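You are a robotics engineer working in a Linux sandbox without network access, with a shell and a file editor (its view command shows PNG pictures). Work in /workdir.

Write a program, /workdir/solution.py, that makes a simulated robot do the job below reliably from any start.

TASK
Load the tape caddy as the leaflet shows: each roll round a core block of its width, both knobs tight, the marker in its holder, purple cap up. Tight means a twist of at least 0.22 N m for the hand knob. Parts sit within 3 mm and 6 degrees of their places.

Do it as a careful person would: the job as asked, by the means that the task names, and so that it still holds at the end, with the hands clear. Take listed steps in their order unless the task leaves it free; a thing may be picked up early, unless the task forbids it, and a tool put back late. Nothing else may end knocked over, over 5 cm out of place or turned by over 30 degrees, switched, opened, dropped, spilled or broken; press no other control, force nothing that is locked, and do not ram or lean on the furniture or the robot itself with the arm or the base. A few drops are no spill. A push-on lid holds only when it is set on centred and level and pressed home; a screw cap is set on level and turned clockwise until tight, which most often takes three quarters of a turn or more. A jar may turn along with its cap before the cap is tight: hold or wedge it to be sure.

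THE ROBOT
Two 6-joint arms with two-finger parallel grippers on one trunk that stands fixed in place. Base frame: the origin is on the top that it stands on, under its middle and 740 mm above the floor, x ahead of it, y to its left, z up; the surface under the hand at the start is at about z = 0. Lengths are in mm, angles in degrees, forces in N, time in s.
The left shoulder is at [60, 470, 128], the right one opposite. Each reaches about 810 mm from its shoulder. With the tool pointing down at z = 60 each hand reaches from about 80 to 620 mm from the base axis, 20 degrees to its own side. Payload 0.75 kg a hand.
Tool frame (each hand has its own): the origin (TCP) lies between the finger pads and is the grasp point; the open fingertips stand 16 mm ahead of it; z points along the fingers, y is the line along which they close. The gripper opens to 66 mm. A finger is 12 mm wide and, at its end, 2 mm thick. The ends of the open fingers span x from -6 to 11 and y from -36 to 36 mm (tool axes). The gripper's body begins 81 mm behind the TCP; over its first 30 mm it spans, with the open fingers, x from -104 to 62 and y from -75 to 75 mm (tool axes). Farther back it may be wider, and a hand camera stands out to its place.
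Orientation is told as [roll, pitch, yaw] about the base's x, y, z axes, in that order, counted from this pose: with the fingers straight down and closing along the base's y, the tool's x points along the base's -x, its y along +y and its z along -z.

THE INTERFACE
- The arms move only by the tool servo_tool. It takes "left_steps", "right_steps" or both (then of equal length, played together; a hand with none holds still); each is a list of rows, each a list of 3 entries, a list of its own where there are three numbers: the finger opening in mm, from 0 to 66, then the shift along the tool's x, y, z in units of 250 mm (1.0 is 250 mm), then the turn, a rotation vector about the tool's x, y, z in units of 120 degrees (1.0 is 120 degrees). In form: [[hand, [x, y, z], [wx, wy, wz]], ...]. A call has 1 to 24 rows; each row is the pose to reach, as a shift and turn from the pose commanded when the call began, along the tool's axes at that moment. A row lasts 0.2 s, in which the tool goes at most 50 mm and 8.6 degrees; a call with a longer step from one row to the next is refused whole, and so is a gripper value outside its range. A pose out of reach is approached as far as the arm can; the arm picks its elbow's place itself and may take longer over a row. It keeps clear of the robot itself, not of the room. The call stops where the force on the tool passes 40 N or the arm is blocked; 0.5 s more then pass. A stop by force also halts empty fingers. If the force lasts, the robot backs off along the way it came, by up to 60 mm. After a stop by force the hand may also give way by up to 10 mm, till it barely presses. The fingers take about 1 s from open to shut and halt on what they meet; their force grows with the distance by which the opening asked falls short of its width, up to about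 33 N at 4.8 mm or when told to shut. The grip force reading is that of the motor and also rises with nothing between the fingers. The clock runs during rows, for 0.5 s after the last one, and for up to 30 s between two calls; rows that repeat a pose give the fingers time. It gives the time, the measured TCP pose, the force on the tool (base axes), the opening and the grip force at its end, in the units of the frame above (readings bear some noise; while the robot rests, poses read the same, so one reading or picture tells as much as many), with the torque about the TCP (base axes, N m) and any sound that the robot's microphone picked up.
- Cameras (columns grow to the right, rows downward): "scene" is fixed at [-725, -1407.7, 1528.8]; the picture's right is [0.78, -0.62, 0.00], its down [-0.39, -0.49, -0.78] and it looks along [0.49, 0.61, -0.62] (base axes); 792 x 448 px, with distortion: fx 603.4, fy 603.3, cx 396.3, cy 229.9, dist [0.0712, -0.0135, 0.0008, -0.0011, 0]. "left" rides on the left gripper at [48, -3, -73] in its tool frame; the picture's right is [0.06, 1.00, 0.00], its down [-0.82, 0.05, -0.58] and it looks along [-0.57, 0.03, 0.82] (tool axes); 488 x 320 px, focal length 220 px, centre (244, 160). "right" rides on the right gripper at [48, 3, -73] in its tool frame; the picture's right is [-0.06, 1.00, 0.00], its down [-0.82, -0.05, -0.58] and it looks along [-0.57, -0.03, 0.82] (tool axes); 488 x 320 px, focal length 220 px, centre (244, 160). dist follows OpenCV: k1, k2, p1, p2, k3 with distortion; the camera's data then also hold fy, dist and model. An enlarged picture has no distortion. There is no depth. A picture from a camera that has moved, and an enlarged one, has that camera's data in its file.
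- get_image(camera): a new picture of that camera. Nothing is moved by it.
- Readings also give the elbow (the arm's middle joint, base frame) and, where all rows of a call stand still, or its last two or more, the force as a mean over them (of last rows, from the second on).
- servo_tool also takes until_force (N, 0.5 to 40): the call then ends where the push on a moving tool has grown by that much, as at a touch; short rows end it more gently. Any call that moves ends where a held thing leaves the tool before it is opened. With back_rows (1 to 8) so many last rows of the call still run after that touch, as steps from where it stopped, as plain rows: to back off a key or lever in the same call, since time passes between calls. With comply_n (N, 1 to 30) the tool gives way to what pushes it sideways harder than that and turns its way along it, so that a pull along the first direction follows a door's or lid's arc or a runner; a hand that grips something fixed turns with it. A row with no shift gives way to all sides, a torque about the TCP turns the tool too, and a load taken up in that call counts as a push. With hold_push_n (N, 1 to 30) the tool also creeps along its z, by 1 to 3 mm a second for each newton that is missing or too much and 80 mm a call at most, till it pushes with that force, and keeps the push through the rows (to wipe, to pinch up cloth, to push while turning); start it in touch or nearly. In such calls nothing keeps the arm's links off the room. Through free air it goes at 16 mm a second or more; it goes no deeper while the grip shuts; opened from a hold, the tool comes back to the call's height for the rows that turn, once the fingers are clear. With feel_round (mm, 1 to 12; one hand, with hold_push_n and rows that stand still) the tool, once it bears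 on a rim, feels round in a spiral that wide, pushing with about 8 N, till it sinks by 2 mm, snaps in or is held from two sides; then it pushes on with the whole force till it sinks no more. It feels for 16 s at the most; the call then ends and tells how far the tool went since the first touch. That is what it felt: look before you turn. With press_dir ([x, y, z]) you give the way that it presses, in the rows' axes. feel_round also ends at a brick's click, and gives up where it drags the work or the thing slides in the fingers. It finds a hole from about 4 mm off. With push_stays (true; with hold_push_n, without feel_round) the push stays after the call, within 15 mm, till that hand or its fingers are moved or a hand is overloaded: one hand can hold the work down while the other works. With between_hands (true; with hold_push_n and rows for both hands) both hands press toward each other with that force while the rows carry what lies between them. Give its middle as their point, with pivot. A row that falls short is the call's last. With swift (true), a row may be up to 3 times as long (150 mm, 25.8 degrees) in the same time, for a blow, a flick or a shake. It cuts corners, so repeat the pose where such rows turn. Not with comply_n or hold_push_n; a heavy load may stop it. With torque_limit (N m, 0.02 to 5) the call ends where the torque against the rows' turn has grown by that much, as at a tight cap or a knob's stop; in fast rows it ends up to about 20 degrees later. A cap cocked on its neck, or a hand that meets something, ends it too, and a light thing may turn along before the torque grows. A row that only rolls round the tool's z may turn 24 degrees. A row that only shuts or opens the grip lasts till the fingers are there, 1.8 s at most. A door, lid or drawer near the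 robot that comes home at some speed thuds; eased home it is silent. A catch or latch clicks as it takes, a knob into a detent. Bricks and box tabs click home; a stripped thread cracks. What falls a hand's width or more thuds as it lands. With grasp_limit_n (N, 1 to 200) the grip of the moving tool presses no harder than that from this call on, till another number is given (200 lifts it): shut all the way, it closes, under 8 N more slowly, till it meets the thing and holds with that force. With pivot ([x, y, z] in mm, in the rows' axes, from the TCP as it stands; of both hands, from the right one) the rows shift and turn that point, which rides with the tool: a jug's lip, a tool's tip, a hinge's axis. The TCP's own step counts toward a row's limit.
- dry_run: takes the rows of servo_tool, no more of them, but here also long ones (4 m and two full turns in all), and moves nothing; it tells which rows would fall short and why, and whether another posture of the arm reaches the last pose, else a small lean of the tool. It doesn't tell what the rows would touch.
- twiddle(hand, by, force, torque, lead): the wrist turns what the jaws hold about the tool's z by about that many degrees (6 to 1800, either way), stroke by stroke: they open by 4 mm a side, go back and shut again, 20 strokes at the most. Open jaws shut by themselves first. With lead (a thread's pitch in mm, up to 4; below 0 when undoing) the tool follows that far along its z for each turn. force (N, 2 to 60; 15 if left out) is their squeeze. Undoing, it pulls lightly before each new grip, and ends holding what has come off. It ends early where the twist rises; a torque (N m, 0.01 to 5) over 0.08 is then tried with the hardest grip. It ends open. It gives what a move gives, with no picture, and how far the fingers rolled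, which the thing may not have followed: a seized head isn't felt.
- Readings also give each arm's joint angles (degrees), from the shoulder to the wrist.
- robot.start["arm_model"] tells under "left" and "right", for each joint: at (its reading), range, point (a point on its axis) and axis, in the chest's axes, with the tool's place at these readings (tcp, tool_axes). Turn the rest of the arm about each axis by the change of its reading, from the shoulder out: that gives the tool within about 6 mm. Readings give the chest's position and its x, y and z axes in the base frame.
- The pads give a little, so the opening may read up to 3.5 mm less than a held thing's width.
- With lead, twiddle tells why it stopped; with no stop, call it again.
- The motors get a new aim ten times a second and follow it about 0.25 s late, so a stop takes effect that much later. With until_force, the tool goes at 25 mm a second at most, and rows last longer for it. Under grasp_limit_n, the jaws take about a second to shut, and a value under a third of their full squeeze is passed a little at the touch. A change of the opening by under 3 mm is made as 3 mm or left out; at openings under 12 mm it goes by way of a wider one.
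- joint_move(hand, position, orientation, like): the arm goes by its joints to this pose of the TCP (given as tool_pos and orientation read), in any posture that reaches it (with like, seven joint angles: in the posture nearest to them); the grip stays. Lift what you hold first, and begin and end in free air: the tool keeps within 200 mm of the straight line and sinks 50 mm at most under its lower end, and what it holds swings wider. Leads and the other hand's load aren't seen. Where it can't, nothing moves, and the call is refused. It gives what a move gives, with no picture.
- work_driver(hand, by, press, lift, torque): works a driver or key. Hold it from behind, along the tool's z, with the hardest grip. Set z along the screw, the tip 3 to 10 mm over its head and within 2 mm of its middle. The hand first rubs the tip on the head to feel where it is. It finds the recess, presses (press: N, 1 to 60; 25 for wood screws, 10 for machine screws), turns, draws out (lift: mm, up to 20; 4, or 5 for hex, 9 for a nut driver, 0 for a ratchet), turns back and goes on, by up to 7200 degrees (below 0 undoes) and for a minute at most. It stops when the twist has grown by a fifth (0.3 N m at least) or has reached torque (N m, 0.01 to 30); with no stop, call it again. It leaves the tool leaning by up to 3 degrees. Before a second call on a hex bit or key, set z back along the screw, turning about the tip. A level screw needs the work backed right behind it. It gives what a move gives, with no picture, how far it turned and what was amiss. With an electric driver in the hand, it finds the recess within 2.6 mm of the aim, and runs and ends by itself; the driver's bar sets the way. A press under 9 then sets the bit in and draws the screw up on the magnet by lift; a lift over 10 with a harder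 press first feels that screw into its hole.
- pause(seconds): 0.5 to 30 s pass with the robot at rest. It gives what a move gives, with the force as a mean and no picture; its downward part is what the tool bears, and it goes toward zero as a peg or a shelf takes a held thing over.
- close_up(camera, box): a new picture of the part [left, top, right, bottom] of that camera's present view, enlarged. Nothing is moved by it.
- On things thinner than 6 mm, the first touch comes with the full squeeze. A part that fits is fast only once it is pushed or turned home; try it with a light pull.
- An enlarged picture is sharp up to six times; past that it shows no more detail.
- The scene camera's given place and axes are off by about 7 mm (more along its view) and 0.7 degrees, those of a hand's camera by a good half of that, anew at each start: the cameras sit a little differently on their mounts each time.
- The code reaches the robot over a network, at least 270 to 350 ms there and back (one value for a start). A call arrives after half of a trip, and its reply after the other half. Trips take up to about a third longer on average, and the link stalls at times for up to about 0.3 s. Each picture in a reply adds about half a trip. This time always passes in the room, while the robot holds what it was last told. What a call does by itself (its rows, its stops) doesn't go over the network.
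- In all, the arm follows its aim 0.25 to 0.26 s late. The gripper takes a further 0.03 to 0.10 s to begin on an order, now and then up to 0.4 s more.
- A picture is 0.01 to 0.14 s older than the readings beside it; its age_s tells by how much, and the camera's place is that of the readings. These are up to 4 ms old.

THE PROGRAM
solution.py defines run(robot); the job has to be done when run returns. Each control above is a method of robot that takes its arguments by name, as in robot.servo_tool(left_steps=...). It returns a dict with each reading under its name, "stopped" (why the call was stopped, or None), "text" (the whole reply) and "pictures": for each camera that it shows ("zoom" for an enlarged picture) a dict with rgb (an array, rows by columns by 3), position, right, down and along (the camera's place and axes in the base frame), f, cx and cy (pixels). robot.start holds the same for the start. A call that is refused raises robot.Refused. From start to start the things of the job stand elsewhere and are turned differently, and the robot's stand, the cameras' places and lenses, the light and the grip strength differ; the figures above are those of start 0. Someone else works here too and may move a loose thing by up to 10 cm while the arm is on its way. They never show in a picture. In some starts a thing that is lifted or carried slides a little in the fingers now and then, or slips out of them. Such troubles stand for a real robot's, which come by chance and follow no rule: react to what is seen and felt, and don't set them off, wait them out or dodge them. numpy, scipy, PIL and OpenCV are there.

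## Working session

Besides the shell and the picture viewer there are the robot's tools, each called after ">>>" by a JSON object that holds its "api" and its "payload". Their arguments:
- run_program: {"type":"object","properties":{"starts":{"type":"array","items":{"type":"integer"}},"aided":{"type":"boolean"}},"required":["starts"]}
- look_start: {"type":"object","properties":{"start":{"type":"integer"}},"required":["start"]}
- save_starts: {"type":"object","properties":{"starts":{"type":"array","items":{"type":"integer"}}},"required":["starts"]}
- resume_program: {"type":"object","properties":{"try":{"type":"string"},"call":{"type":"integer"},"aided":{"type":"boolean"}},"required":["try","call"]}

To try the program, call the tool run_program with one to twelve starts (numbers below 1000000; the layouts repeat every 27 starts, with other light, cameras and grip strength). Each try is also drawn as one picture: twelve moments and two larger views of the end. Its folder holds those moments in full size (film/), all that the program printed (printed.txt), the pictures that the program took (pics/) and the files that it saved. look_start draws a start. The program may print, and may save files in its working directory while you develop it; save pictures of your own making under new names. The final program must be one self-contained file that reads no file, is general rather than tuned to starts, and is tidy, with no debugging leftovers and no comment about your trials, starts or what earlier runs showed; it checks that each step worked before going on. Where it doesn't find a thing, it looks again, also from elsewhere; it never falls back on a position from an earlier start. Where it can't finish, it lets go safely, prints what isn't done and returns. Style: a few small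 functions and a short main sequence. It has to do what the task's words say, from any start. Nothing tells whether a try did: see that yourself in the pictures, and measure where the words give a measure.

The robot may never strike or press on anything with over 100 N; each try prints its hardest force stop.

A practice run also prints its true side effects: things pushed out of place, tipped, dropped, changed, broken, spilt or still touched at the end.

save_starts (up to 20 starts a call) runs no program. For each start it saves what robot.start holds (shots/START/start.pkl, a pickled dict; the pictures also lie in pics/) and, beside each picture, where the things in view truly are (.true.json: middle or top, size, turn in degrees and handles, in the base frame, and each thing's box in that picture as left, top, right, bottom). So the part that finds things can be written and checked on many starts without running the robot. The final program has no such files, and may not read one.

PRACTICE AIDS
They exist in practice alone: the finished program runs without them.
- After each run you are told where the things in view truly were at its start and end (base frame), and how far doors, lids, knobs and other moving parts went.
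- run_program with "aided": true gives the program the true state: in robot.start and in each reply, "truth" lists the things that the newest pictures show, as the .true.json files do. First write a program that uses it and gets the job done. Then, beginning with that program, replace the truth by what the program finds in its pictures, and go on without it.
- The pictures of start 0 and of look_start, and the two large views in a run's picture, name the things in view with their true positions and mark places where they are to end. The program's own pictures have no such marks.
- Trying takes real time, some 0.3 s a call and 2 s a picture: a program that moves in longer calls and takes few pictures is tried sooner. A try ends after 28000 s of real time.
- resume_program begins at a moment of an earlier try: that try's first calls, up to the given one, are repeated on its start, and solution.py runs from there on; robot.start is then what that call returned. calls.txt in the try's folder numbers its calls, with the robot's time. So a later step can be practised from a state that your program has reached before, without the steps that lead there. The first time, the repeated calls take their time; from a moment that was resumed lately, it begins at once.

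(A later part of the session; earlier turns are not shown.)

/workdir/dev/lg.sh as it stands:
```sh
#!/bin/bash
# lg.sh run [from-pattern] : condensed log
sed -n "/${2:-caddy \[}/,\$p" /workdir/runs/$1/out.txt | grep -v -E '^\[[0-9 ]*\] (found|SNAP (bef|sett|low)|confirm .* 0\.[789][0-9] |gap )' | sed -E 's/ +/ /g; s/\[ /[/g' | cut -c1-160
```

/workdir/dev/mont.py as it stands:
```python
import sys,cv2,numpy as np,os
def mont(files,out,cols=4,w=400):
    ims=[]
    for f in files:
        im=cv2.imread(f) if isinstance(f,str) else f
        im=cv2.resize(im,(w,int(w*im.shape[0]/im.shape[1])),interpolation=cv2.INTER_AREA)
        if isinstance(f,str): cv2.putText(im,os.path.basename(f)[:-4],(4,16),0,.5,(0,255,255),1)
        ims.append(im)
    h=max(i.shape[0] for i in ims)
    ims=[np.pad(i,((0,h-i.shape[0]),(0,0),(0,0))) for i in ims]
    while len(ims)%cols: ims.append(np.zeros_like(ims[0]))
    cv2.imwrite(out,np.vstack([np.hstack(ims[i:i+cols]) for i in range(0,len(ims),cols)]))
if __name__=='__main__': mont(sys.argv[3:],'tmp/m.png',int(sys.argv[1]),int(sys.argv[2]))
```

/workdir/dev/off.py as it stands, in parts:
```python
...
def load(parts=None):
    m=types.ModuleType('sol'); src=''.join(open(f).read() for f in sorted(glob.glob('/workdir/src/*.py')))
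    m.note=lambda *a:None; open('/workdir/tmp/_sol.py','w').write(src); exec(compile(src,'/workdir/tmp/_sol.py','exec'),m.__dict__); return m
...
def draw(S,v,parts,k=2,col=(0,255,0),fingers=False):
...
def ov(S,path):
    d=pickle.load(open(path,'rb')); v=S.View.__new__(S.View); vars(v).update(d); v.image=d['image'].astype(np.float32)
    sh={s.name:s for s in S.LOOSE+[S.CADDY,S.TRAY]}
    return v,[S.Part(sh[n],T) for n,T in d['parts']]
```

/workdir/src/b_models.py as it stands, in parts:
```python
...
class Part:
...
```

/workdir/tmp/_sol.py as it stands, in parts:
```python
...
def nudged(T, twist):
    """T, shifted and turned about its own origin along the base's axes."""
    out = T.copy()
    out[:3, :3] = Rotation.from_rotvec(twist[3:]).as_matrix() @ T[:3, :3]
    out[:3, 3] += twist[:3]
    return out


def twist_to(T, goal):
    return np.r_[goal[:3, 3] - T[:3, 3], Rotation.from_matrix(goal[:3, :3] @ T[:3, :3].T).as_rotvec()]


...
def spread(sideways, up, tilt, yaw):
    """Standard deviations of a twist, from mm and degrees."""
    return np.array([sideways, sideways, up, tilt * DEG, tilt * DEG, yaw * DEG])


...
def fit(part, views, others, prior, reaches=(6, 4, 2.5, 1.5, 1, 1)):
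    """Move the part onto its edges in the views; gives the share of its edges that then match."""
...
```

```bash
cd /workdir; dev/lg.sh 019_start1 | head -230
```

```text
[65 102] caddy [387.63 -4.1 0. ] -1.49
[65 102] SNAP step 0
[69 102] pick right thick core block [133.56 -239.73 45.53] 163.79
[75 140] feel [-0.91 0.38 -0.8 -0.07 -0.09 -0.38] [-0.3, 1.9, 4.1]
[76 142] feel [-0.38 -0.49 0.57 0.16 -0.13 0.2 ] [0.9, 0.6, 2.8]
[79 145] regard thick core block 0.94 [-0.69 0.38 0.2 0.54 -0.41 -0.74] 33.20
[83 155] feel [-0.38 -0.41 -2.46 -0.28 0.07 0.09] [-0.2, 2.5, 7.5]
[89 164] pick left thick core block [205.43 0.18 45.24] -90.09
[95 174] feel [0.15 -3.3 4.43 -0.43 -0.58 0.12] [-1.4, 3.9, 2.1]
[96 176] feel [1.05 -1.88 0.69 -0.34 -0.28 0. ] [-1.6, 5.6, 1.3]
[99 179] regard thick core block 0.88 [-0.25 -0.04 1. -0.25 -0.14 -0.09] 32.90
[103 186] regard thick core block 0.90 [1. -0.19 2.35 -0.64 -0. -2.43] 32.90
[103 186] caddy_in 0.83 [0.38 0.43 0.03 0. -0. 0.07]
[105 191] settle [-0.41 0.39 1.16 0.11 0.14 -0.06]
[106 198] feel [-0.1 0.28 -16.72 0.79 0.89 -0.11] [-1.5, 1.7, 4.3]
[107 199] feel [-0.58 0.02 -2.73 0.27 0.56 0.04] [-4.5, 3.2, 5.4]
[111 205] caddy_in 0.85 [0.12 0.75 0.03 0. -0. -0.02]
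[111 205] placed thick core block 0.88 [0.7 -0.67 -0.36 -0.28 -0.08 -0.04]
[111 205] SNAP step 1
[115 210] pick right thin core block [450.39 -227.96 30.9 ] 90.81
[121 220] feel [0.27 0.79 -0.63 0.03 -0.05 -0.24] [1.7, 0.4, 2.6]
[122 222] feel [0.55 -0.14 0.4 0.07 -0.15 -0.33] [1.7, 0.3, 2.1]
[125 225] regard thin core block 0.89 [-0.35 0.6 0.43 -0.33 -0.78 0.3 ] 32.90
[129 231] regard thin core block 0.86 [-0.17 0.38 -0.28 -0.62 -0.61 -0.24] 32.90
[129 231] caddy_in 0.86 [-0.05 0.73 0. 0. -0. 0.02]
[131 237] settle [0.7 0.4 -0.98 -0.13 0.17 -0.07]
[132 239] settle [0.73 -0.55 0.34 0.07 -0.06 0.26]
[133 242] settle [0.32 -0.56 -0.38 -0.03 0.08 -0.31]
[134 247] feel [0.09 -0.21 0.04 0.04 0.01 0.16] [0.6, 1.4, 1.6]
[138 252] caddy_in 0.84 [-0.38 0.55 -0.03 0. -0. -0.02]
[138 252] placed thin core block 0.89 [-0.2 -1.08 1.05 -0.08 -0.09 0.27]
[138 252] SNAP step 2
[142 258] pick left blue tape [222.67 218.38 54.18] -58.11
[148 267] feel [0.2 -0.26 -0.38 0.27 0.1 0.01] [1.6, -0.3, 3.6]
[149 269] feel [-0.11 0.16 0.73 -0.08 -0.1 -0.1 ] [0.6, 0.2, 2.0]
[152 272] regard blue tape 0.96 [1.13 0.38 -0.29 -0.2 -0.35 -0.01] 13.20
[156 279] regard blue tape 0.95 [0.14 -0.29 1.76 0.3 0.03 0.01] 13.20
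[156 279] caddy_in 0.81 [-0.2 -3.28 0.01 -0. 0. 0.13]
[158 281] regard blue tape 0.97 [-0.62 0.28 -1.74 -0.25 -0.12 -0. ] 13.20
[160 287] settle [1.03 1.78 -0.02 0.27 0.09 -0.02]
[161 289] settle [-1.68 0.15 -0.67 -0.22 0. 0.18]
[162 292] settle [-0.48 -0.35 -1.34 -0.02 0.1 0.08]
[163 295] stopped left stopped in row 11 (left hand): the force on the tool changed by as much as was asked; the commanded pose now l [358.84 59.74 97.08] [-1.4
[163 295] feel [4.14 5.62 -35.19 1.01 0.85 0.45] [-1.4, 1.4, 0.8]
[164 297] stopped left stopped in row 7 (left hand): the force on the tool changed by as much as was asked; the commanded pose now li [357.87 58.36 97.63] [-2.7
[164 297] feel [5.11 7.01 -35.73 1.35 1.01 1.24] [-2.7, 4.2, -4.3]
[165 297] TROUBLE the blue tape did not go down
[165 297] SNAP trouble
[167 299] regard blue tape 0.88 [11.85 1.21 -5.37 -2. 20.05 0.27] 13.20
[171 305] regard blue tape 0.87 [0.14 0.04 0.26 0.11 -0.1 -0.04] 13.20
[171 305] caddy_in 0.74 [-0.08 -0.63 0. 0. -0. 0.09]
[173 308] regard blue tape 0.92 [0.07 -0.22 -0.73 -0.03 0.12 -0.16] 13.20
[175 313] settle [-0.54 1.12 0.72 0.01 0.08 -0. ]
[176 316] settle [0.67 -0.34 -0.37 0.01 0.27 -0.08]
[177 318] stopped left stopped in row 7 (left hand): the force on the tool changed by as much as was asked; the commanded pose now li [361.76 65.09 108.09] [-3.
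[177 318] feel [1.5 3.04 -48.04 0.37 0.7 0.35] [-3.1, 2.6, -0.9]
[178 321] stopped left stopped in row 7 (left hand): the force on the tool changed by as much as was asked; the commanded pose now li [362.62 62.01 104.76] [-4.
[178 321] feel [0.65 6.11 -44.71 1.33 1.47 0.12] [-4.0, 4.1, -1.9]
[179 321] TROUBLE the blue tape did not go down
[179 321] SNAP trouble
[181 323] regard blue tape 0.82 [6.05 -0.92 -1.96 1.6 6.98 -0.81] 13.50
[184 327] regard blue tape 0.95 [0.01 0.31 0.37 0.11 0.18 -0.05] 13.50
[184 327] caddy_in 0.69 [0.38 -0.26 -0. 0. -0. -0.09]
[186 329] regard blue tape 0.90 [-0.58 0.04 0.22 -0.05 -0.3 0.02] 13.50
[188 335] settle [-0.94 -0.19 0.69 -0.04 -0.04 -0.1 ]
[189 337] settle [0.93 0.34 0.73 -0.04 0.05 -0.15]
[190 340] settle [1. -0.37 -0.87 0.16 -0.05 0.1 ]
[191 342] settle [-0.46 0.56 -0.75 -0.14 0.15 0.01]
[192 344] stopped left stopped in row 6 (left hand): the force on the tool changed by as much as was asked; the commanded pose now li [365.29 65.98 111.46] [-2.
[192 344] feel [-0.92 1.63 -51.96 0.53 0.44 0.24] [-2.0, 1.6, -1.2]
[193 347] stopped left stopped in row 7 (left hand): the force on the tool changed by as much as was asked; the commanded pose now li [364.48 63.61 108.32] [-3.
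[193 347] feel [-0.11 4. -48.82 1.05 0.67 -0.01] [-3.2, 2.4, -1.5]
[194 347] TROUBLE the blue tape did not go down
[194 347] SNAP trouble
[196 349] regard blue tape 0.89 [2.14 -0.74 -1.46 -0.12 1.69 0.04] 13.80
[198 352] regard blue tape 0.86 [-0.36 0.37 0.12 -0.03 -0.33 0.02] 13.50
[198 352] caddy_in 0.71 [0.12 -0.05 -0. 0. -0. -0.11]
[200 354] regard blue tape 0.90 [-0.3 0.44 0.67 0.13 -0.23 -0.07] 13.50
[202 360] settle [-1.45 -0.15 1.81 -0.04 -0.08 -0.19]
[203 362] settle [-0.18 0.05 -1.35 0.17 -0. 0.06]
[204 364] stopped left stopped in row 7 (left hand): the force on the tool changed by as much as was asked; the commanded pose now li [361.53 66.26 110.17] [-4.
[204 364] feel [-0.08 0.89 -50.58 0.42 0.4 0.02] [-4.1, 4.2, -2.5]
[205 367] stopped left stopped in row 7 (left hand): the force on the tool changed by as much as was asked; the commanded pose now li [362.79 64.15 108.39] [-1.
[205 367] feel [-1.34 3. -48.8 0.77 0.99 0.09] [-1.1, 1.0, -1.3]
[206 367] TROUBLE the blue tape did not go down
[206 367] SNAP trouble
[208 369] regard blue tape 0.81 [1.03 -0.66 -1.45 -0.27 1.12 0.12] 13.80
[210 371] regard blue tape 0.89 [-0.77 0.58 0.42 -0.02 -0.49 0.01] 13.80
[210 371] caddy_in 0.66 [-0.05 -0.32 -0. -0. -0. 0.06]
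[212 374] regard blue tape 0.88 [0.2 -0.26 0.24 0.07 -0.01 -0.04] 13.80
[214 380] settle [-0.24 -0.63 1.69 -0.34 -0.04 0.09]
[215 382] stopped left stopped in row 6 (left hand): the force on the tool changed by as much as was asked; the commanded pose now li [361.03 68.6 109.28] [-3.7
[215 382] feel [1.88 -0.59 -49.98 -0.24 -0.31 -0.27] [-3.7, 3.7, -2.6]
[216 385] feel [-2.05 -1.17 -5.22 -0.21 -0.46 -0.7 ] [-0.6, 3.9, 1.8]
[220 391] caddy_in 0.79 [0.93 2.7 0.02 0. -0. -0.34]
[220 391] placed blue tape 0.92 [-0.72 -1.79 -1.38 0.33 -0.67 0. ]
[220 391] SNAP step 3
[222 391] pick left green tape [293.24 324.85 28.89] -30.41
[228 402] feel [-0.77 -0.09 -0.47 -0.22 -0.01 -0.1 ] [0.2, 0.0, 3.1]
[229 403] feel [0.29 1.11 0.6 0.28 -0.21 0.51] [0.7, -1.2, 3.2]
[232 407] regard green tape 0.98 [-0.02 -1.28 -0.81 0. -0.58 0.01] 13.80
[236 417] stopped left stopped in row 9 (left hand): the force on the tool changed by as much as was asked; the commanded pose now li [159.48 -5.1 20.38] [0.6, 
[236 417] feel [0.67 1.92 -1.63 0.05 -0.03 -0.35] [0.6, -1.8, 4.0]
[242 426] pick right green tape [160.57 8.54 22.74] 75.86
[248 437] feel [1.14 3.28 3. 0.78 -0.12 -0.22] [-0.7, -5.4, 1.6]
[249 438] feel [0.2 -0.09 -1.03 0.1 -0.07 0.17] [-0.5, -4.4, 2.0]
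[252 442] regard green tape 0.87 [-0.1 -0.15 -0.32 0.32 -0.14 -0.15] 14.60
[255 447] regard green tape 0.88 [0.23 0.37 -0.28 -0.08 0.4 0.05] 14.60
[255 447] caddy_in 0.89 [-1. 2.46 0. -0. -0. 0.54]
[257 449] regard green tape 0.89 [-0.01 -0.12 0.3 0.11 0.11 -0.03] 14.60
[259 455] settle [-1.82 1.1 -0.32 -0.18 -0.04 0.42]
[260 458] settle [0.85 -0.27 0.42 0.02 -0.12 -0.33]
[261 460] settle [1.1 -0.16 1.55 0.12 0.14 -0.1 ]
[262 463] settle [-0.24 -0.18 2.36 0.22 -0.14 -0.03]
[263 465] feel [0.64 0.32 -2.95 -0. -0.02 0.29] [1.1, 0.2, 0.9]
[267 471] caddy_in 0.85 [-0.37 -0.38 -0.01 0. -0. -0.26]
[267 471] placed green tape 0.94 [-1.43 -0.15 -0.77 0.5 -0.51 -0. ]
[267 471] SNAP step 4
[269 471] pick right thick core block [314.52 -227.31 51.39] 91.01
[274 478] confirm thick core block 0.17 [0.23 -1.25 -0.03 -0. 0. 0.61]
[283 490] pick right thick core block [274.84 -214.27 51.32] 90.33
[289 503] feel [0.33 1.44 0.49 -0.03 -0.22 -0.09] [0.8, 1.1, 2.2]
[290 504] feel [-0.49 0.42 -0.92 -0.01 -0.2 0.06] [0.1, 0.9, 2.3]
[293 508] regard thick core block 0.95 [-0.63 -0.69 0.14 -0.03 -0.53 -0.21] 32.90
[297 516] feel [-0.1 1.43 -2.55 -0.06 -0.07 -0.07] [0.9, 2.9, 11.1]
[303 525] pick left thick core block [205.04 -1.83 45.24] -89.93
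[309 536] feel [-0.32 -2.54 2.61 -0.64 -0.26 -0.23] [-1.7, 4.3, 1.5]
[310 537] feel [0.89 -1.22 1.93 -0.43 -0.28 0.08] [-1.5, 5.3, 0.5]
[313 541] regard thick core block 0.89 [-2.23 -0.18 0.79 -0.2 -0.78 0.12] 32.90
[317 547] regard thick core block 0.82 [-0.11 0.1 -0.31 0.05 -0.65 -0.2 ] 32.90
[317 547] caddy_in 0.81 [0.94 -0.8 0.03 0. -0. -0.12]
[319 553] settle [-0.77 -0.2 0.84 0.18 -0.19 0.24]
[320 555] settle [-0.09 -0.15 -0.57 -0.33 -0.15 0.14]
[321 560] feel [0.34 0.89 -16.55 1.17 1.18 -0.13] [1.1, 1.0, 2.8]
[322 562] feel [-0.08 0.64 -2.89 0.66 0.73 0.15] [-4.4, 5.2, 5.0]
[326 567] caddy_in 0.78 [0.62 -0.13 0.03 -0. -0. -0.39]
[326 567] placed thick core block 0.92 [0.29 -1.15 -0. 0.26 0.14 -0.32]
[326 567] SNAP step 5
[330 572] pick right thick core block [518.41 -225.8 51.12] 91.13
[336 583] feel [1.11 0.57 1.34 0.14 -0.68 -0.17] [-2.7, -1.2, 1.1]
[337 584] feel [-1.2 -0.39 -1.11 -0.06 0.07 -0.07] [-0.4, -0.2, 1.7]
[340 588] regard thick core block 0.83 [0.62 -1.48 0.01 -0.42 0.14 -0.13] 33.20
[343 593] regard thick core block 0.88 [-0.65 -0.64 1.34 1.64 -0.37 3.1 ] 32.90
[343 593] caddy_in 0.78 [0.08 -0.45 -0.01 0. 0. 0.06]
[345 598] settle [-0.21 -0.7 0.11 -0.09 0.22 0.07]
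[346 601] settle [0.72 0.73 -0.66 -0.18 0.15 -0.24]
[347 603] settle [-0.46 0.17 0.49 -0.07 -0.05 -0.02]
[348 609] feel [0.56 -0.41 -15.6 -0.88 0.76 0.22] [-0.2, -2.6, 3.4]
[349 610] feel [-0. -0.41 -2.63 -0.34 0.45 -0.34] [-2.7, -3.7, 7.0]
[353 616] caddy_in 0.85 [-0. -0.87 -0.03 0. -0. -0.38]
[353 616] placed thick core block 0.88 [0.27 -0.46 0.61 0.17 0.19 1.51]
[353 616] SNAP step 6
[357 621] pick left red tape [438.1 324.64 54.37] -14.36
[363 631] feel [0.8 0.16 0.07 -0.05 -0.06 0.38] [0.8, -0.3, 3.0]
[364 632] feel [-0.43 0.36 0.44 -0.08 -0.15 0.18] [1.3, -1.2, 1.5]
[367 636] regard red tape 0.96 [-0.65 0.69 0.04 -0.2 -0.67 -0.01] 11.10
[371 643] regard red tape 0.96 [-0.13 -1.24 0.38 0.36 0.08 0.01] 11.10
[371 643] caddy_in 0.80 [0.12 -0.74 0. 0. 0. -0.37]
[373 645] regard red tape 0.96 [0.29 0.47 -0.32 -0.05 -0.23 0. ] 11.10
[375 651] settle [-0.13 -0.68 -0.88 0.11 -0.04 -0.07]
[376 655] feel [0.12 0.6 -6.98 0.63 0.45 -0.1 ] [4.9, -5.4, -0.3]
[377 656] feel [-0.08 0.2 -4.88 0.63 0.44 0.1 ] [-1.5, 2.6, -1.3]
[378 657] feel [0.33 -0.26 -2.54 0.32 0.26 0. ] [-0.7, 1.8, 0.6]
[382 662] caddy_in 0.80 [-0.25 -0.31 -0. 0. -0. -0.55]
[382 662] placed red tape 0.98 [-0.72 -0.9 -0.32 -0.06 0.25 0. ]
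[382 662] SNAP step 7
[384 662] pick left orange tape [467.17 209.93 54.49] -32.76
[390 674] feel [-1.25 0.82 1.28 0.05 0.3 0.09] [0.8, -0.3, 2.5]
[391 675] feel [0.54 -0.71 0.64 -0.12 0.05 0.09] [-0.3, 0.4, 2.8]
[394 678] regard orange tape 0.95 [1.28 0.62 -0.29 -0.07 -0.22 -0. ] 11.90
[399 691] stopped left stopped in row 7 (left hand): the force on the tool changed by as much as was asked; the commanded pose now li [160.45 -2.97 48.52] [-0.8
[399 691] feel [0.31 -0.05 -5.29 -0.11 -0.06 0.34] [-0.8, 2.7, -1.0]
[405 699] pick right orange tape [162.92 13.69 48.5 ] 74.95
[411 711] feel [-0.68 -2.74 -9.44 -1.12 0.16 -0.02] [0.5, 1.9, 2.4]
[412 712] feel [-0.38 0.1 -0.2 -0.34 -0.03 -0. ] [0.0, 0.1, 1.7]
[413 714] feel [-0.32 0.1 -0.49 0.24 -0.17 0.02] [0.3, 1.4, 2.4]
[416 717] regard orange tape 0.97 [0.6 0.16 0.25 0.23 -0.33 0.01] 12.40
[419 722] regard orange tape 0.95 [-0.32 0.32 -0.49 -0.34 -0.26 -0. ] 12.40
[419 722] caddy_in 0.85 [0.51 -0.93 -0. -0. -0. -0.55]
[421 724] regard orange tape 0.96 [0.23 -0.35 0.31 0.26 0.34 0. ] 12.40
[423 730] settle [-0.28 0.52 0.86 0. -0.26 0.14]
[424 734] feel [0.63 -0.59 -2.9 -0.16 0.07 0.35] [0.7, 1.0, 3.1]
[428 739] caddy_in 0.86 [0.43 -1.78 -0. -0. -0. -0.54]
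[428 739] placed orange tape 0.90 [-1.8 1.04 0.37 0.22 1.5 -0. ]
[428 739] SNAP step 8
[430 739] pick right thin core block [382.41 -229.1 30.86] 90.96
[436 750] feel [1.47 0.07 2.56 0.23 -0.12 0.19] [-0.3, -0.7, 2.2]
[437 751] feel [2.43 1.79 1.15 0.49 -0.67 -0.27] [-3.8, -2.4, 2.7]
[440 754] regard thin core block 0.86 [-0.87 2.52 0.56 0.01 -0.9 -0.55] 32.90
[444 760] regard thin core block 0.77 [0.49 0.08 0.95 0.33 0.63 2.83] 32.70
[444 760] caddy_in 0.75 [-0.35 0.78 -0. 0. -0. 0.58]
[446 766] settle [0.89 -0.02 -1.6 -0.12 0.31 0.17]
[447 769] settle [-0.17 -0.01 1.58 0.1 -0.35 0.15]
[448 773] stopped right stopped in row 15 (right hand): the force on the tool changed by as much as was asked; the commanded pose now [404.1 -78.49 118.23] [-1.
[448 773] feel [0.14 -1.55 -3.48 -0.09 0.16 -0.37] [-1.2, -1.5, 1.3]
[452 778] caddy_in 0.84 [-0.17 0.41 -0.01 0. 0. 0.12]
[452 778] placed thin core block 0.93 [-0.17 -0.39 0.47 -0.01 0.42 -0.73]
[452 778] SNAP step 9
[456 783] pick left yellow tape [336.2 223.13 28.99] -61.95
[462 793] feel [0.54 -0.61 -0.95 0.11 -0.24 0.06] [0.1, -0.1, 2.2]
[463 794] feel [-0.55 -1.06 0.91 -0.27 0.05 -0.05] [0.6, -0.6, 1.9]
[466 798] regard yellow tape 0.96 [0.86 1.15 -0.52 -0.27 -0.47 -0.01] 13.20
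[471 808] feel [0.29 -0.22 -1.64 -0.08 -0.28 -0.36] [-1.1, 0.6, 3.3]
[477 816] pick right yellow tape [162.24 14.13 23.5 ] 75.41
[483 828] feel [-0.08 -0.66 -1.64 -0.33 -0.27 -0.19] [-0.5, 0.9, 2.8]
[484 829] feel [-0.77 0.74 0.84 -0.16 -0.1 0.37] [0.3, 1.8, 2.6]
[487 833] regard yellow tape 0.95 [1.13 -1.1 -0.15 0.32 -0.36 0.01] 12.70
[491 839] regard yellow tape 0.95 [0.15 -0.26 0.36 -0.01 0.27 0. ] 12.70
[491 839] caddy_in 0.86 [0.29 -0.06 -0. -0. -0. 0.03]
[493 841] regard yellow tape 0.97 [0.47 0.32 6.06 -0.27 -1.3 -0. ] 12.70
[495 847] settle [0.47 -0.65 0.33 -0.11 -0.19 0.29]
[496 850] feel [-0. -1.24 -2.32 -0.1 -0.07 0.14] [-0.2, 1.5, 3.7]
[500 854] caddy_in 0.86 [-0.25 -0.5 -0. 0. -0. -0.02]
[500 854] placed yellow tape 0.96 [-0.12 1.79 0.28 1.02 1.08 -0. ]
[500 854] SNAP step 10
[502 854] pick right yoke [313.01 -312.89 25.24] 1.02
[508 866] feel [0.71 -0.76 -0.23 -0.01 -0.09 -0.17] [-0.3, 0.6, 2.1]
[509 868] feel [-0.31 -1.11 -0.82 -0.07 -0.06 -0.24] [-1.7, 0.3, 8.5]
[512 872] regard yoke 0.96 [-4.13 -1.15 1.1 0. -0.74 -1.74] 31.30
[515 878] regard yoke 0.95 [-0.16 0.35 -0.19 -0.76 -0.18 0.23] 31.30
[515 878] caddy_in 0.87 [-0.02 0.82 0. 0. -0. 0.62]
[517 884] settle [-0.1 0.54 -0.24 -0.43 -0.13 0.06]
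[518 886] feel [0.16 0.22 -5.76 -0.4 0.29 -0.11] [7.2, 6.1, 0.1]
[519 888] feel [0.26 -0.07 -4.34 -0.49 0.39 -0.08] [1.8, 2.6, -0.6]
[523 892] caddy_in 0.85 [-0.12 -0.07 -0.01 0.01 0. 0.2 ]
[523 892] placed yoke 0.93 [0.3 1.21 -0.37 -0.23 -0.26 -0.04]
[523 892] SNAP step 11
[525 892] pick right hand knob [367.82 -375.08 28.98] 30.09
[528 898] confirm hand knob 0.46 [0.5 4.56 0.07 0. -0. 2.95]
[537 909] pick right hand knob [369.08 -370.03 28.86] 27.36
```

```bash
cd /workdir && dev/lg.sh 019_start3 "SNAP step 11"
```

```text
[464 767] SNAP step 11
[466 767] pick right hand knob [151.27 -347.7 22.9 ] 38.52
[472 778] feel [-1.78 1.02 -1.1 0.01 0.04 -0.06] [1.3, 0.3, 2.7]
[473 779] feel [-0.45 1.39 -0.02 0.14 0.03 -0.08] [-0.1, 1.0, 4.3]
[476 782] regard hand knob 0.91 [-1.19 -1.92 1.02 0.6 -1.49 -1.28] 30.70
[480 792] feel [2.42 -2.03 -0.81 -0.34 0.05 -0.02] [0.0, 0.7, 6.7]
[486 800] pick left hand knob [202.6 2.17 23. ] -67.48
[492 810] feel [1.12 0.1 -1.52 0.26 0.1 0.11] [0.2, -1.1, 2.0]
[493 812] feel [0.35 -2.02 2.22 -0.38 -0.39 0.17] [-1.1, 4.6, 1.5]
[496 815] regard hand knob 0.87 [-1.04 0.82 0.99 0.57 -0.8 0.76] 30.40
[500 824] regard hand knob 0.90 [0.39 -0.59 -0.21 0.14 0.36 0.26] 30.40
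[500 824] caddy_in 0.85 [0.83 -0.46 0.02 0. 0. 0.49]
[502 830] settle [-1.73 0.44 0.32 0.33 -0.07 -0.03]
[503 832] settle [-0.14 -1.38 -1. -0.29 -0.08 -0.01]
[504 834] settle [1.06 2.12 -0.16 0.24 -0.19 0.08]
[505 837] settle [0.98 -0.86 -0.21 -0.09 -0.04 0.07]
[506 839] settle [-0.13 -0.25 1.07 0.11 -0.01 -0.14]
[510 850] thread 0.49 0.21 [-0.28 -0.54 -2.42 -0.28 -0.56 -2.58 -0.08 -0.31 -2.68]
[513 855] knob 0.92 [402.9 76.57 140.34] [-1.94 0.23 23.45]
[514 857] SNAP regripped
[518 867] knob 0.92 [402.98 76.43 139.68] [-2.47 0.04 23.82]
[519 869] SNAP regripped
[523 879] knob 0.92 [403.05 76.25 138.63] [-1.77 0.18 24.06]
[524 882] SNAP regripped
[528 892] knob 0.88 [403.15 76.45 138.11] [-2.02 -0.37 25.69]
[529 894] SNAP regripped
[533 904] knob 0.92 [403.24 76.45 137.17] [-2.79 0.34 26.58]
[535 909] settle [1.7 1.86 3.52 -0.2 -0.57 0.07]
[536 912] settle [-3.01 -1.71 5.77 -0.37 -0.18 -0.15]
[537 914] settle [-0.34 -0.6 -7.23 0.37 0.72 -0.19]
[538 916] settle [-0.36 -0.35 -3.37 0.5 0.15 0.18]
[539 919] settle [-0.4 0.63 -0.62 -0.14 -0.08 -0.41]
[540 920] SNAP regripped
[544 931] knob 0.90 [403.51 76.51 136.61] [-1.37 -0.97 19.4 ]
[545 933] SNAP regripped
[549 944] knob 0.91 [403.56 76.53 135.82] [-3.67 -3.09 18. ]
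[551 950] settle [-0.86 0.42 -2.88 0.1 0.18 -0.22]
[552 952] settle [0.55 0.24 0.42 -0.01 0.12 0.04]
[553 954] SNAP regripped
[557 964] knob 0.89 [403.81 76.67 134.84] [-6.16 -3.86 18.16]
[559 969] settle [-0.02 0.29 -0.2 0.23 -0.08 0.33]
[560 971] SNAP regripped
[564 981] knob 0.87 [403.97 77.29 133.72] [-43.64 -23.53 17.18]
[564 981] TROUBLE servo_tool was refused: row 1 steps farther than a row can; nothing moved
[564 981] SNAP trouble
[580 1010] knob 0.79 [403.86 76.03 135.38] [0.44 0.61 39.86]
[580 1010] TROUBLE servo_tool was refused: row 1 steps farther than a row can; nothing moved
[580 1010] SNAP trouble
[596 1040] knob 0.66 [403.63 75.73 137.25] [1.11 -1.08 42.86]
[596 1040] TROUBLE servo_tool was refused: row 1 steps farther than a row can; nothing moved
[596 1040] SNAP trouble
[612 1069] knob 0.54 [403.41 74.56 143.47] [2.87 -0.24 36.89]
[612 1069] TROUBLE the knob is not on its stud
[612 1069] SNAP trouble
[654 1140] stopped left stopped in row 6 (left hand): the arm was blocked (upper arm on something outside); the commanded pose is now [164.79 299.33 284.48] [0.
[654 1140] GAVE UP the left arm was stopped: stopped in row 6 (left hand): the arm was blocked (upper arm on something outside); the commanded pose is now the m
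```

View /workdir/runs/019_start1/film.png

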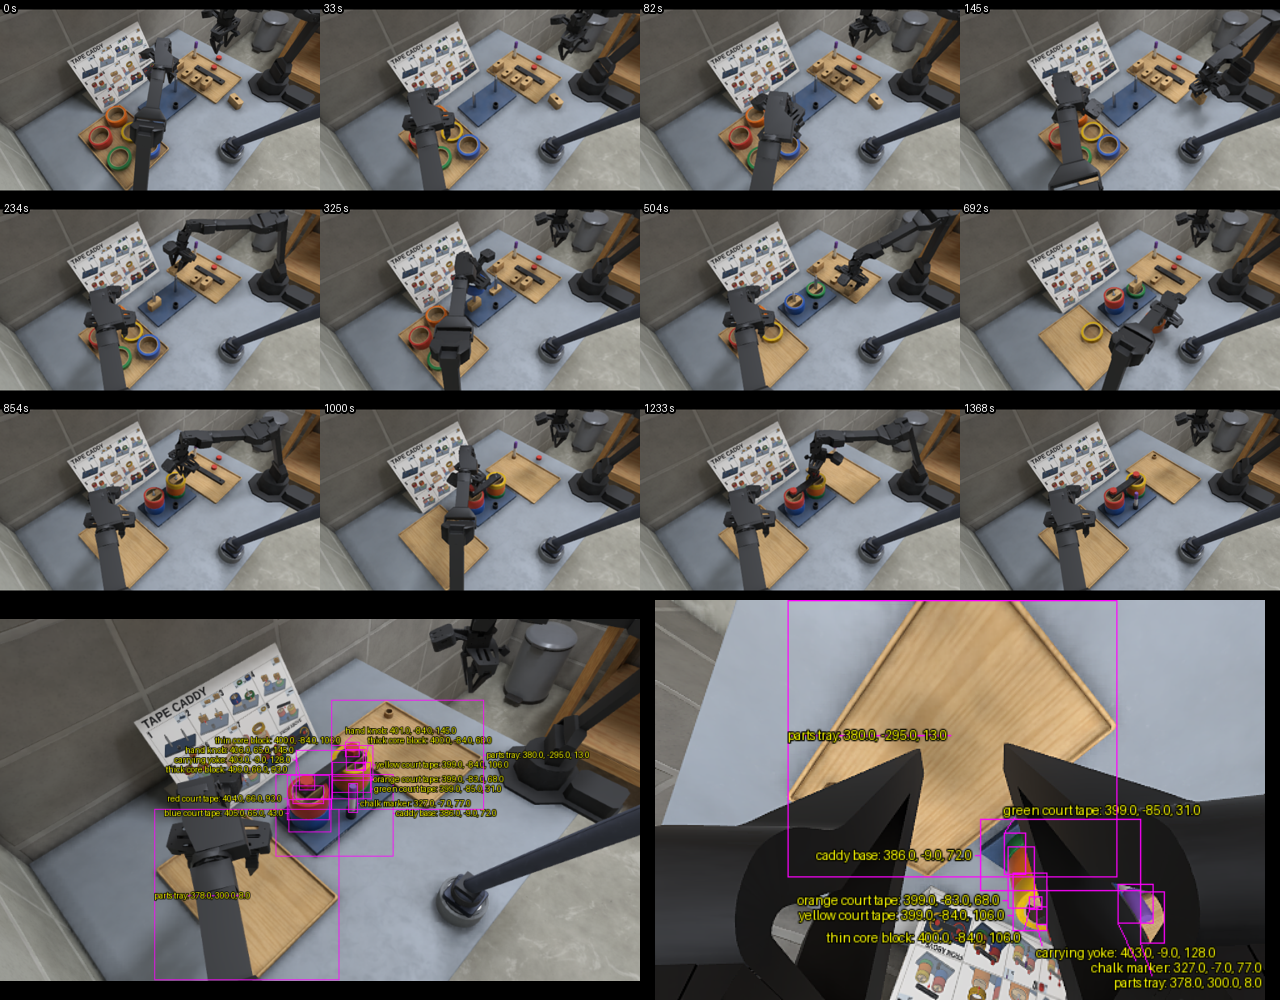

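View /workdir/runs/019_start3/film.png

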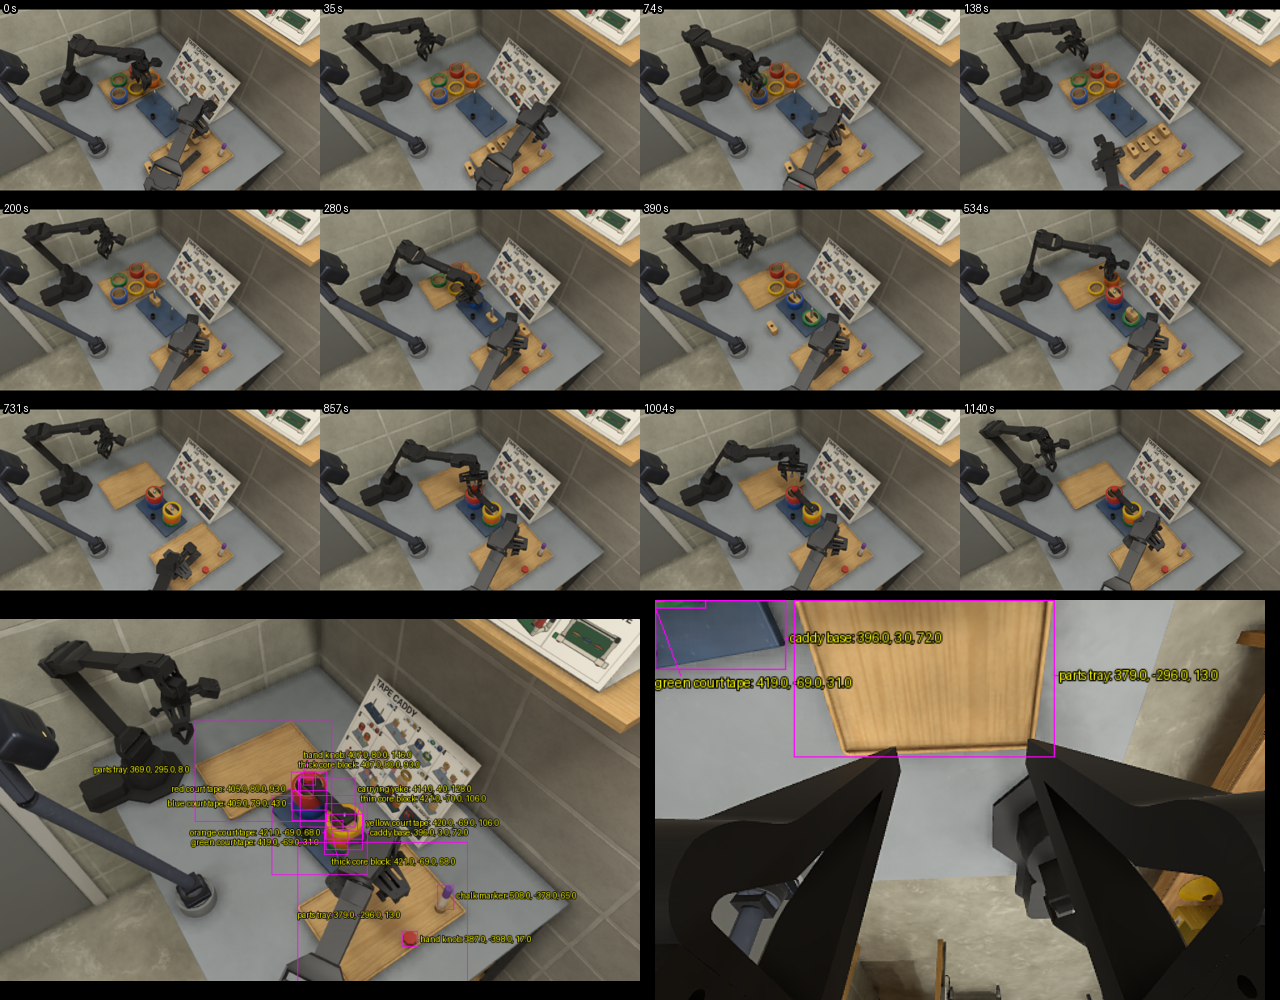

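```bash
cd /workdir/dev && cat d6.py; cat off.py; python3 d6.py 019_start3 0 533 566 left
```

```text
from off import *
log=pickle.load(open('/workdir/runs/'+sys.argv[1]+'/log.pkl','rb')); n0,a,b=map(int,sys.argv[2:5]); h=sys.argv[5] if len(sys.argv)>5 else 'right'
for i,(n,k,r) in enumerate(log):
    if a<=i+n0<=b and h+'_tool_pos' in r:
        rows=k.get(h+'_steps'); last=np.array(rows[-1][1])*250 if rows else None
        print(i+n0,len(rows or []),last,{q:v for q,v in k.items() if 'steps' not in q},np.array(r[h+'_tool_pos']),np.array(r[h+'_joint angles'])[[0,1,3,4,5,6]],r[h+'_ft_force'],' | '.join(l for l in r['text'].split('\n') if not l.startswith(('left_','chest','right_','t:')) and 'joints allow' not in l)[:150])
# offline helpers: rebuild Views from logged runs
import sys,os,glob,json,pickle,types
import numpy as np, cv2
sys.path.insert(0,'/workdir/dev'); from mont import mont
np.set_printoptions(precision=2,suppress=True,linewidth=190)
def load(parts=None):
    m=types.ModuleType('sol'); src=''.join(open(f).read() for f in sorted(glob.glob('/workdir/src/*.py')))
    m.note=lambda *a:None; open('/workdir/tmp/_sol.py','w').write(src); exec(compile(src,'/workdir/tmp/_sol.py','exec'),m.__dict__); return m
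def loadpic(path):
    d=json.load(open(path[:-4]+'.json')); d={k:(np.array(v) if isinstance(v,list) else v) for k,v in d.items()}
    d['rgb']=cv2.imread(path)[:,:,::-1].copy(); return d
class Fake:
    def __init__(s,start): s.start=start; s.last=start; s.Refused=Exception
def views(S,run):
    log=pickle.load(open(run+'/log.pkl','rb')); fs=[f for f in sorted(glob.glob(run+'/pics/*.png'),key=lambda f:int(os.path.basename(f).split('_')[0])) if '/000_' not in f]
    link=S.Link(Fake(log[0][2])); arms={h:S.Arm(link,h) for h in('left','right')}; out=[];k=0
    for i,(n,kw,r) in enumerate(log):
        if 'left_tool_pos' in r: link.state=r
        if n in('get_image','close_up'):
            if kw['camera']!='scene':
                v=S.View(arms[kw['camera']],loadpic(fs[k])); v.file=fs[k]; v.i=i; v.truth=r.get('truth'); out.append(v)
            k+=1
    return log,arms,out
def draw(S,v,parts,k=2,col=(0,255,0),fingers=False):
    im=cv2.resize(np.clip(v.image[:,:,::-1],0,255).astype(np.uint8),None,fx=k,fy=k,interpolation=cv2.INTER_CUBIC)
    for p in parts:
        X=S.apply(p.pose,p.shape.edges(S.apply(S.inv(p.pose),v.camera[:3,3]))[0]); X=X[v.shows(X,parts)]
        for u in v.project(X)[0]: cv2.circle(im,(int((u[0]+.5)*k),int((u[1]+.5)*k)),1,col,-1)
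    if fingers:
        for s in(-1,1):
            for xs in(-1,1):
                for ys in(0,1):
                    u=v.project(S.apply(v.tool,[(xs*h,s*(v.gap/2+ys*t),z) for z,h,t in S.FINGER]))[0]
                    cv2.polylines(im,[np.clip((u+.5)*k,-3000,3000).astype(np.int32)],False,(0,255,255),1)
    return im
def ov(S,path):
    d=pickle.load(open(path,'rb')); v=S.View.__new__(S.View); vars(v).update(d); v.image=d['image'].astype(np.float32)
    sh={s.name:s for s in S.LOOSE+[S.CADDY,S.TRAY]}
    return v,[S.Part(sh[n],T) for n,T in d['parts']]
534 8 [-2.3  -0.5  -9.43] {} [408.2  79.2 179.3] [ 49.3  35.2  47.1  -2.6  96.4 118.8] [1.0, -0.7, 2.2] 
535 8 [ 2.68  1.37 23.14] {} [405.4  75.6 152.5] [ 49.6  36.6  49.9  -2.1  94.  118.9] [-4.5, 5.5, -1.4] 
536 8 [-2.46 -0.99 -3.46] {} [410.1  79.2 150.3] [ 49.1  36.5  50.5  -2.5  93.3 118.5] [5.7, -7.5, 2.5] 
537 8 [ 1.71  1.46 -4.13] {} [407.5  78.  163.3] [ 49.4  35.4  49.9  -2.6  93.9 118.8] [-0.7, -0.6, 1.6] 
538 8 [0.63 0.29 5.06] {} [407.5  77.8 159.4] [ 49.3  35.6  50.3  -2.2  93.6 118.4] [2.0, -1.1, 2.7] 
539 8 [0.39 0.22 2.32] {} [407.5  76.8 156.7] [ 49.5  36.4  49.5  -2.5  94.2 119.1] [1.1, -1.9, 3.8] 
540 2 [0. 0. 0.] {} [406.9  76.1 155.5] [ 49.5  36.4  49.7  -2.3  94.  119.2] [-1.2, 0.8, 3.0] 
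541 24 [0 0 0] {'torque_limit': 0.3} [409.9  79.1 154.6] [  49.2   36.4   49.8   -2.9   94.  -105.1] [-0.9, 3.1, 0.2] 
542 2 [-0.  0.  0.] {} [410.2  78.5 154.5] [  49.2   36.4   49.9   -2.9   93.7 -105.1] [5.6, -6.1, 2.9] 
543 11 [0 0 0] {} [406.1  76.5 152.9] [ 49.6  36.4  50.1  -2.4  94.  118.8] [1.8, -1.9, 1.5] 
545 2 [0. 0. 0.] {} [407.1  76.1 151. ] [ 49.5  36.4  50.5  -2.3  93.3 118.9] [2.3, -2.3, -0.7] 
546 24 [0 0 0] {'torque_limit': 0.3} [409.8  79.3 150.4] [  49.2   36.7   50.    -2.7   93.9 -104.3] [-3.8, 5.4, -0.6] 
547 2 [0. 0. 0.] {} [413.1  81.  150.3] [  48.8   36.7   50.1   -2.8   93.6 -104.3] [3.8, -3.4, 2.9] 
548 11 [0 0 0] {} [403.4  75.2 150.7] [ 49.8  36.7  50.   -2.2  94.2 118.5] [-4.7, 6.5, -2.4] 
550 8 [ -4.32  -3.04 -17.82] {} [410.6  80.1 171.1] [ 49.   35.8  47.6  -2.5  95.9 121.3] [0.8, -0.9, 1.8] 
551 8 [ 3.87  2.78 16.19] {} [408.3  77.1 157.6] [ 49.4  36.2  49.5  -2.5  94.  121.4] [0.3, 0.3, 2.0] 
552 8 [-0.05  1.03  2.86] {} [406.9  77.3 154.3] [ 49.5  35.8  50.9  -2.5  93.1 121.2] [1.4, -1.9, 2.6] 
553 2 [0. 0. 0.] {} [407.3  76.5 154.1] [ 49.5  35.8  50.9  -2.3  92.9 121.2] [1.4, -0.6, 1.1] 
554 24 [0 0 0] {'torque_limit': 0.3} [409.7  79.2 153.4] [  49.2   36.    50.7   -2.6   93.3 -103.2] [2.9, -1.0, 0.3] 
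555 2 [0. 0. 0.] {} [407.1  77.1 153.2] [  49.5   36.1   50.7   -2.5   93.3 -103.8] [-0.8, 1.1, 1.1] 
556 11 [0 0 0] {} [402.   73.3 149.9] [ 50.1  36.2  51.   -2.2  93.2 120.9] [-0.1, -0.7, 0.9] 
558 8 [ -6.62  -4.23 -17.56] {} [413.   81.9 172.9] [ 48.8  36.2  46.5  -2.7  96.8 122.5] [2.0, -2.1, 2.7] 
559 8 [ 6.16  4.54 18.8 ] {} [407.7  77.4 153.9] [ 49.3  36.   50.7  -2.2  93.2 121.8] [-1.5, 2.2, 1.3] 
560 2 [0. 0. 0.] {} [407.6  77.5 153.3] [ 49.3  36.   50.8  -2.3  93.1 121.8] [-0.2, -0.2, 1.4] 
561 24 [0 0 0] {'torque_limit': 0.3} [408.6  78.9 152.4] [  49.2   36.    50.9   -2.5   93.2 -102.2] [4.2, -4.1, 8.5] 
562 2 [-0.  0.  0.] {} [407.5  78.7 151.1] [  49.3   36.    51.1   -2.3   93.1 -102.9] [2.4, -2.6, 2.6] 
563 11 [0 0 0] {} [368.3  49.3 149.2] [ 53.9  36.   51.5  -0.4  93.3 120.2] [-8.2, -9.1, 2.9] 
565 2 [0. 0. 0.] {} [367.8  49.7 149.4] [ 53.9  36.   51.5  -0.3  93.5 121.2] [-8.6, -6.5, 6.4] 
566 5 [ -0.23   0.22 -30.  ] {} [404.4  78.7 179.2] [ 49.4  36.3  45.1  -2.   98.8 122. ] [-7.6, 8.3, -4.3] 
```

```bash
cd /workdir && ls shots; python3 dev/mont.py 4 490 $(for i in 0 1 2 3 4 5 6 7 8 9 10 11 12 13; do ls shots/$i/pics/*scene.png; done)
```

```text
0
1
10
11
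12
13
2
3
4
5
6
7
8
9
```

View /workdir/tmp/m.png

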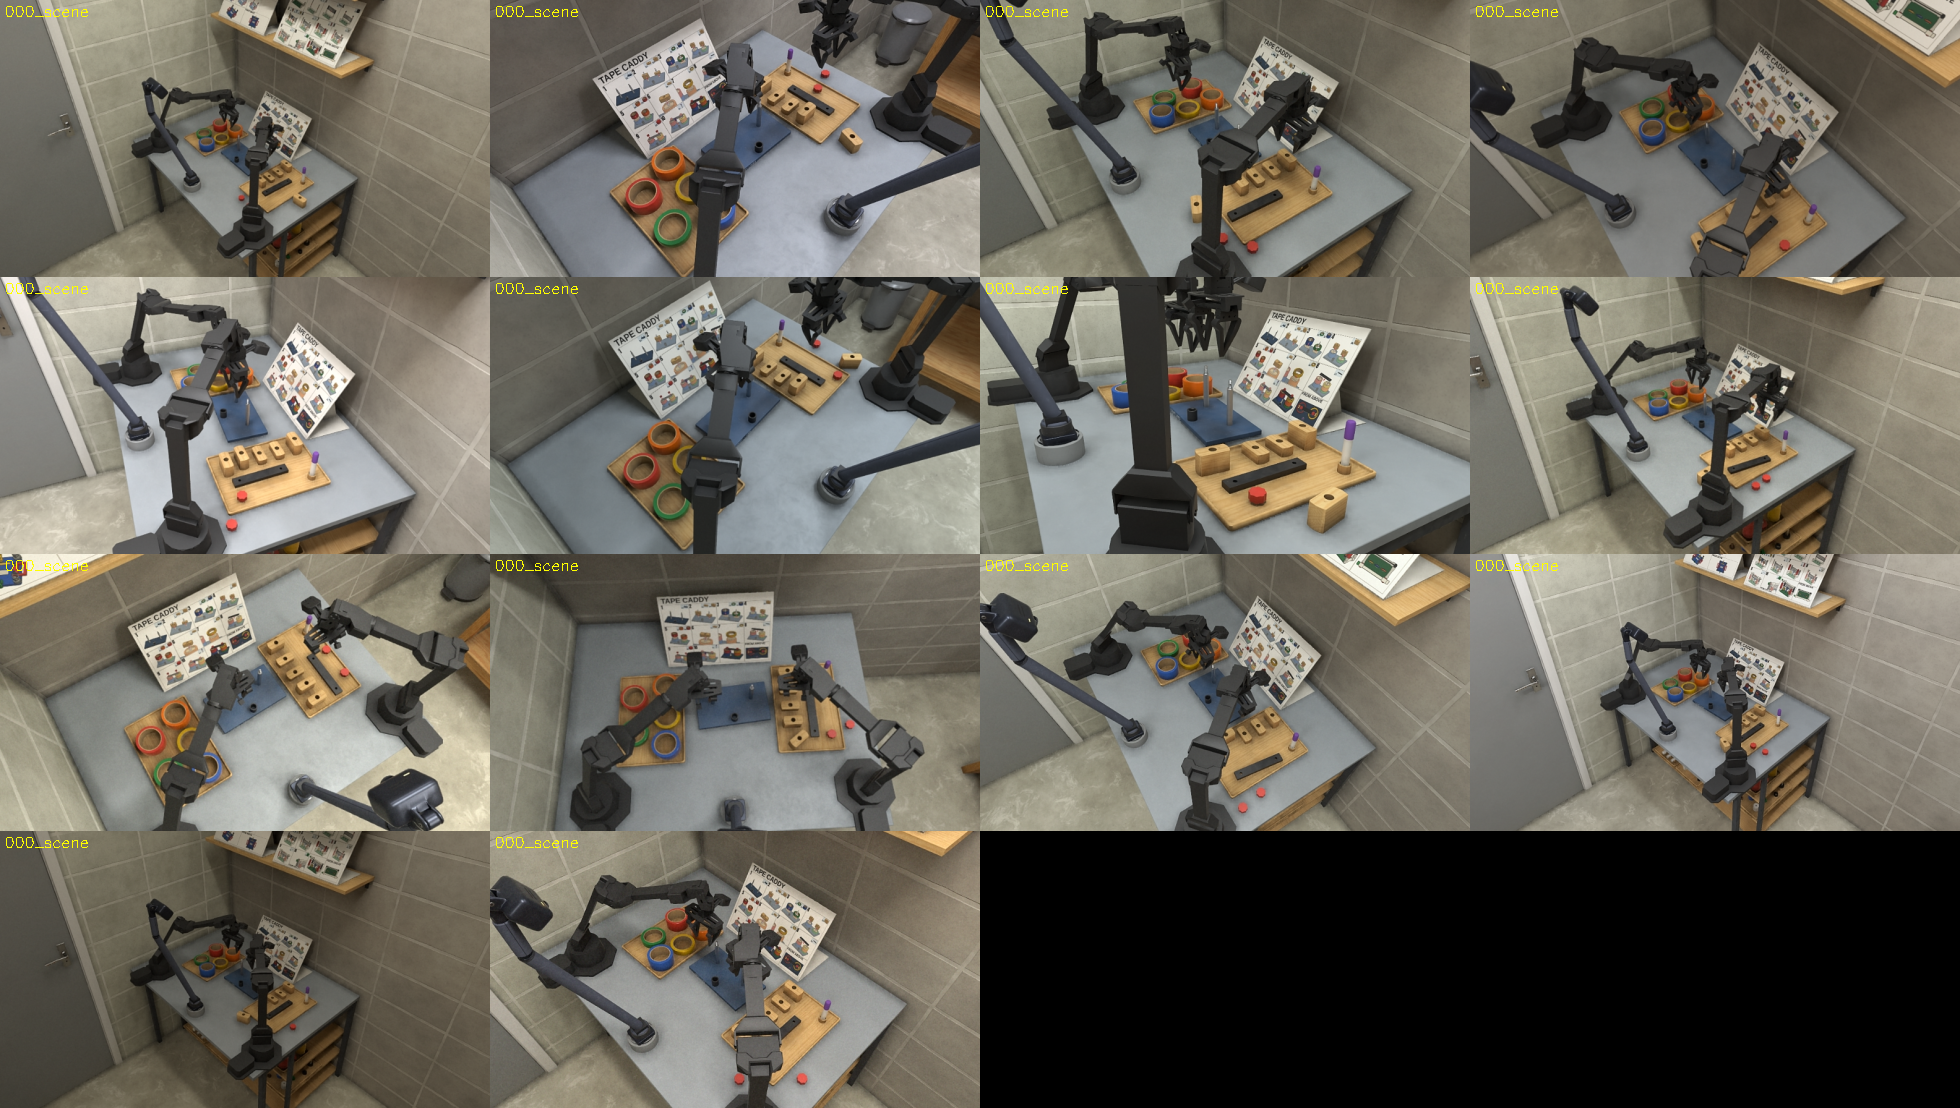

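```bash
cd /workdir/dev && cat > d20.py <<'E'
from off import *
S=load(); run='/workdir/runs/019_start1'
log=pickle.load(open('/workdir/runs/019_start3/log.pkl','rb'))
print('blocked elbow',log[654][2]['left_elbow'],log[654][2]['left_joint angles'], 'max y before',max(r['left_elbow'][1] for n,k,r in log[:600] if 'left_elbow' in r))
sn=pickle.load(open(run+'/snaps.pkl','rb')); s=sn[138]; sh={q.name:q for q in S.LOOSE+[S.CADDY,S.TRAY]}
P=[S.Part(sh[n],T) for n,T in s['parts']]
v,(roll,)=ov(S,run+'/ov/0156_regard.pkl')
P=[p for p in P if p.shape is not S.BLUE]+[roll]
ims=[draw(S,v,[P[0],roll])]
for d in [(0,0),(0,1),(0,2),(0,3),(0,-2),(2,0),(-2,0)]:
    c=S.Part(S.CADDY,S.nudged(P[0].pose,np.r_[d,0,0,0,0])); m=S.fit(c,[v],P[1:],S.spread(2,.1,.02,1)); print(d,m,S.twist_to(P[0].pose,c.pose)/S.spread(1,1,1,1))
    if d==(0,0): ims.append(draw(S,v,[c,roll]))
cv2.imwrite('/workdir/tmp/m.png',np.hstack(ims))
E
python3 d20.py
```

```text
blocked elbow [13.8, 545.0, 420.8] [58.5, -28.0, 0.0, 106.1, -1.9, 102.4, 46.6] max y before 532.9
(0, 0) 0.8109855883278284 [-0.19 -3.35  0.01 -0.    0.    0.13]
(0, 1) 0.7558950223381607 [-0.17 -1.68  0.01 -0.    0.    0.13]
(0, 2) 0.8213724167364573 [-0.15  1.24  0.   -0.    0.    0.12]
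(0, 3) 0.8484948267442545 [-0.13  1.65  0.   -0.    0.    0.12]
(0, -2) 0.8242169711846812 [-0.23 -4.7   0.01 -0.    0.    0.14]
(2, 0) 0.8108488808320196 [ 2.43 -3.43  0.01 -0.    0.    0.25]
(-2, 0) 0.8109685410667341 [-0.44 -3.6   0.01 -0.    0.    0.05]
```

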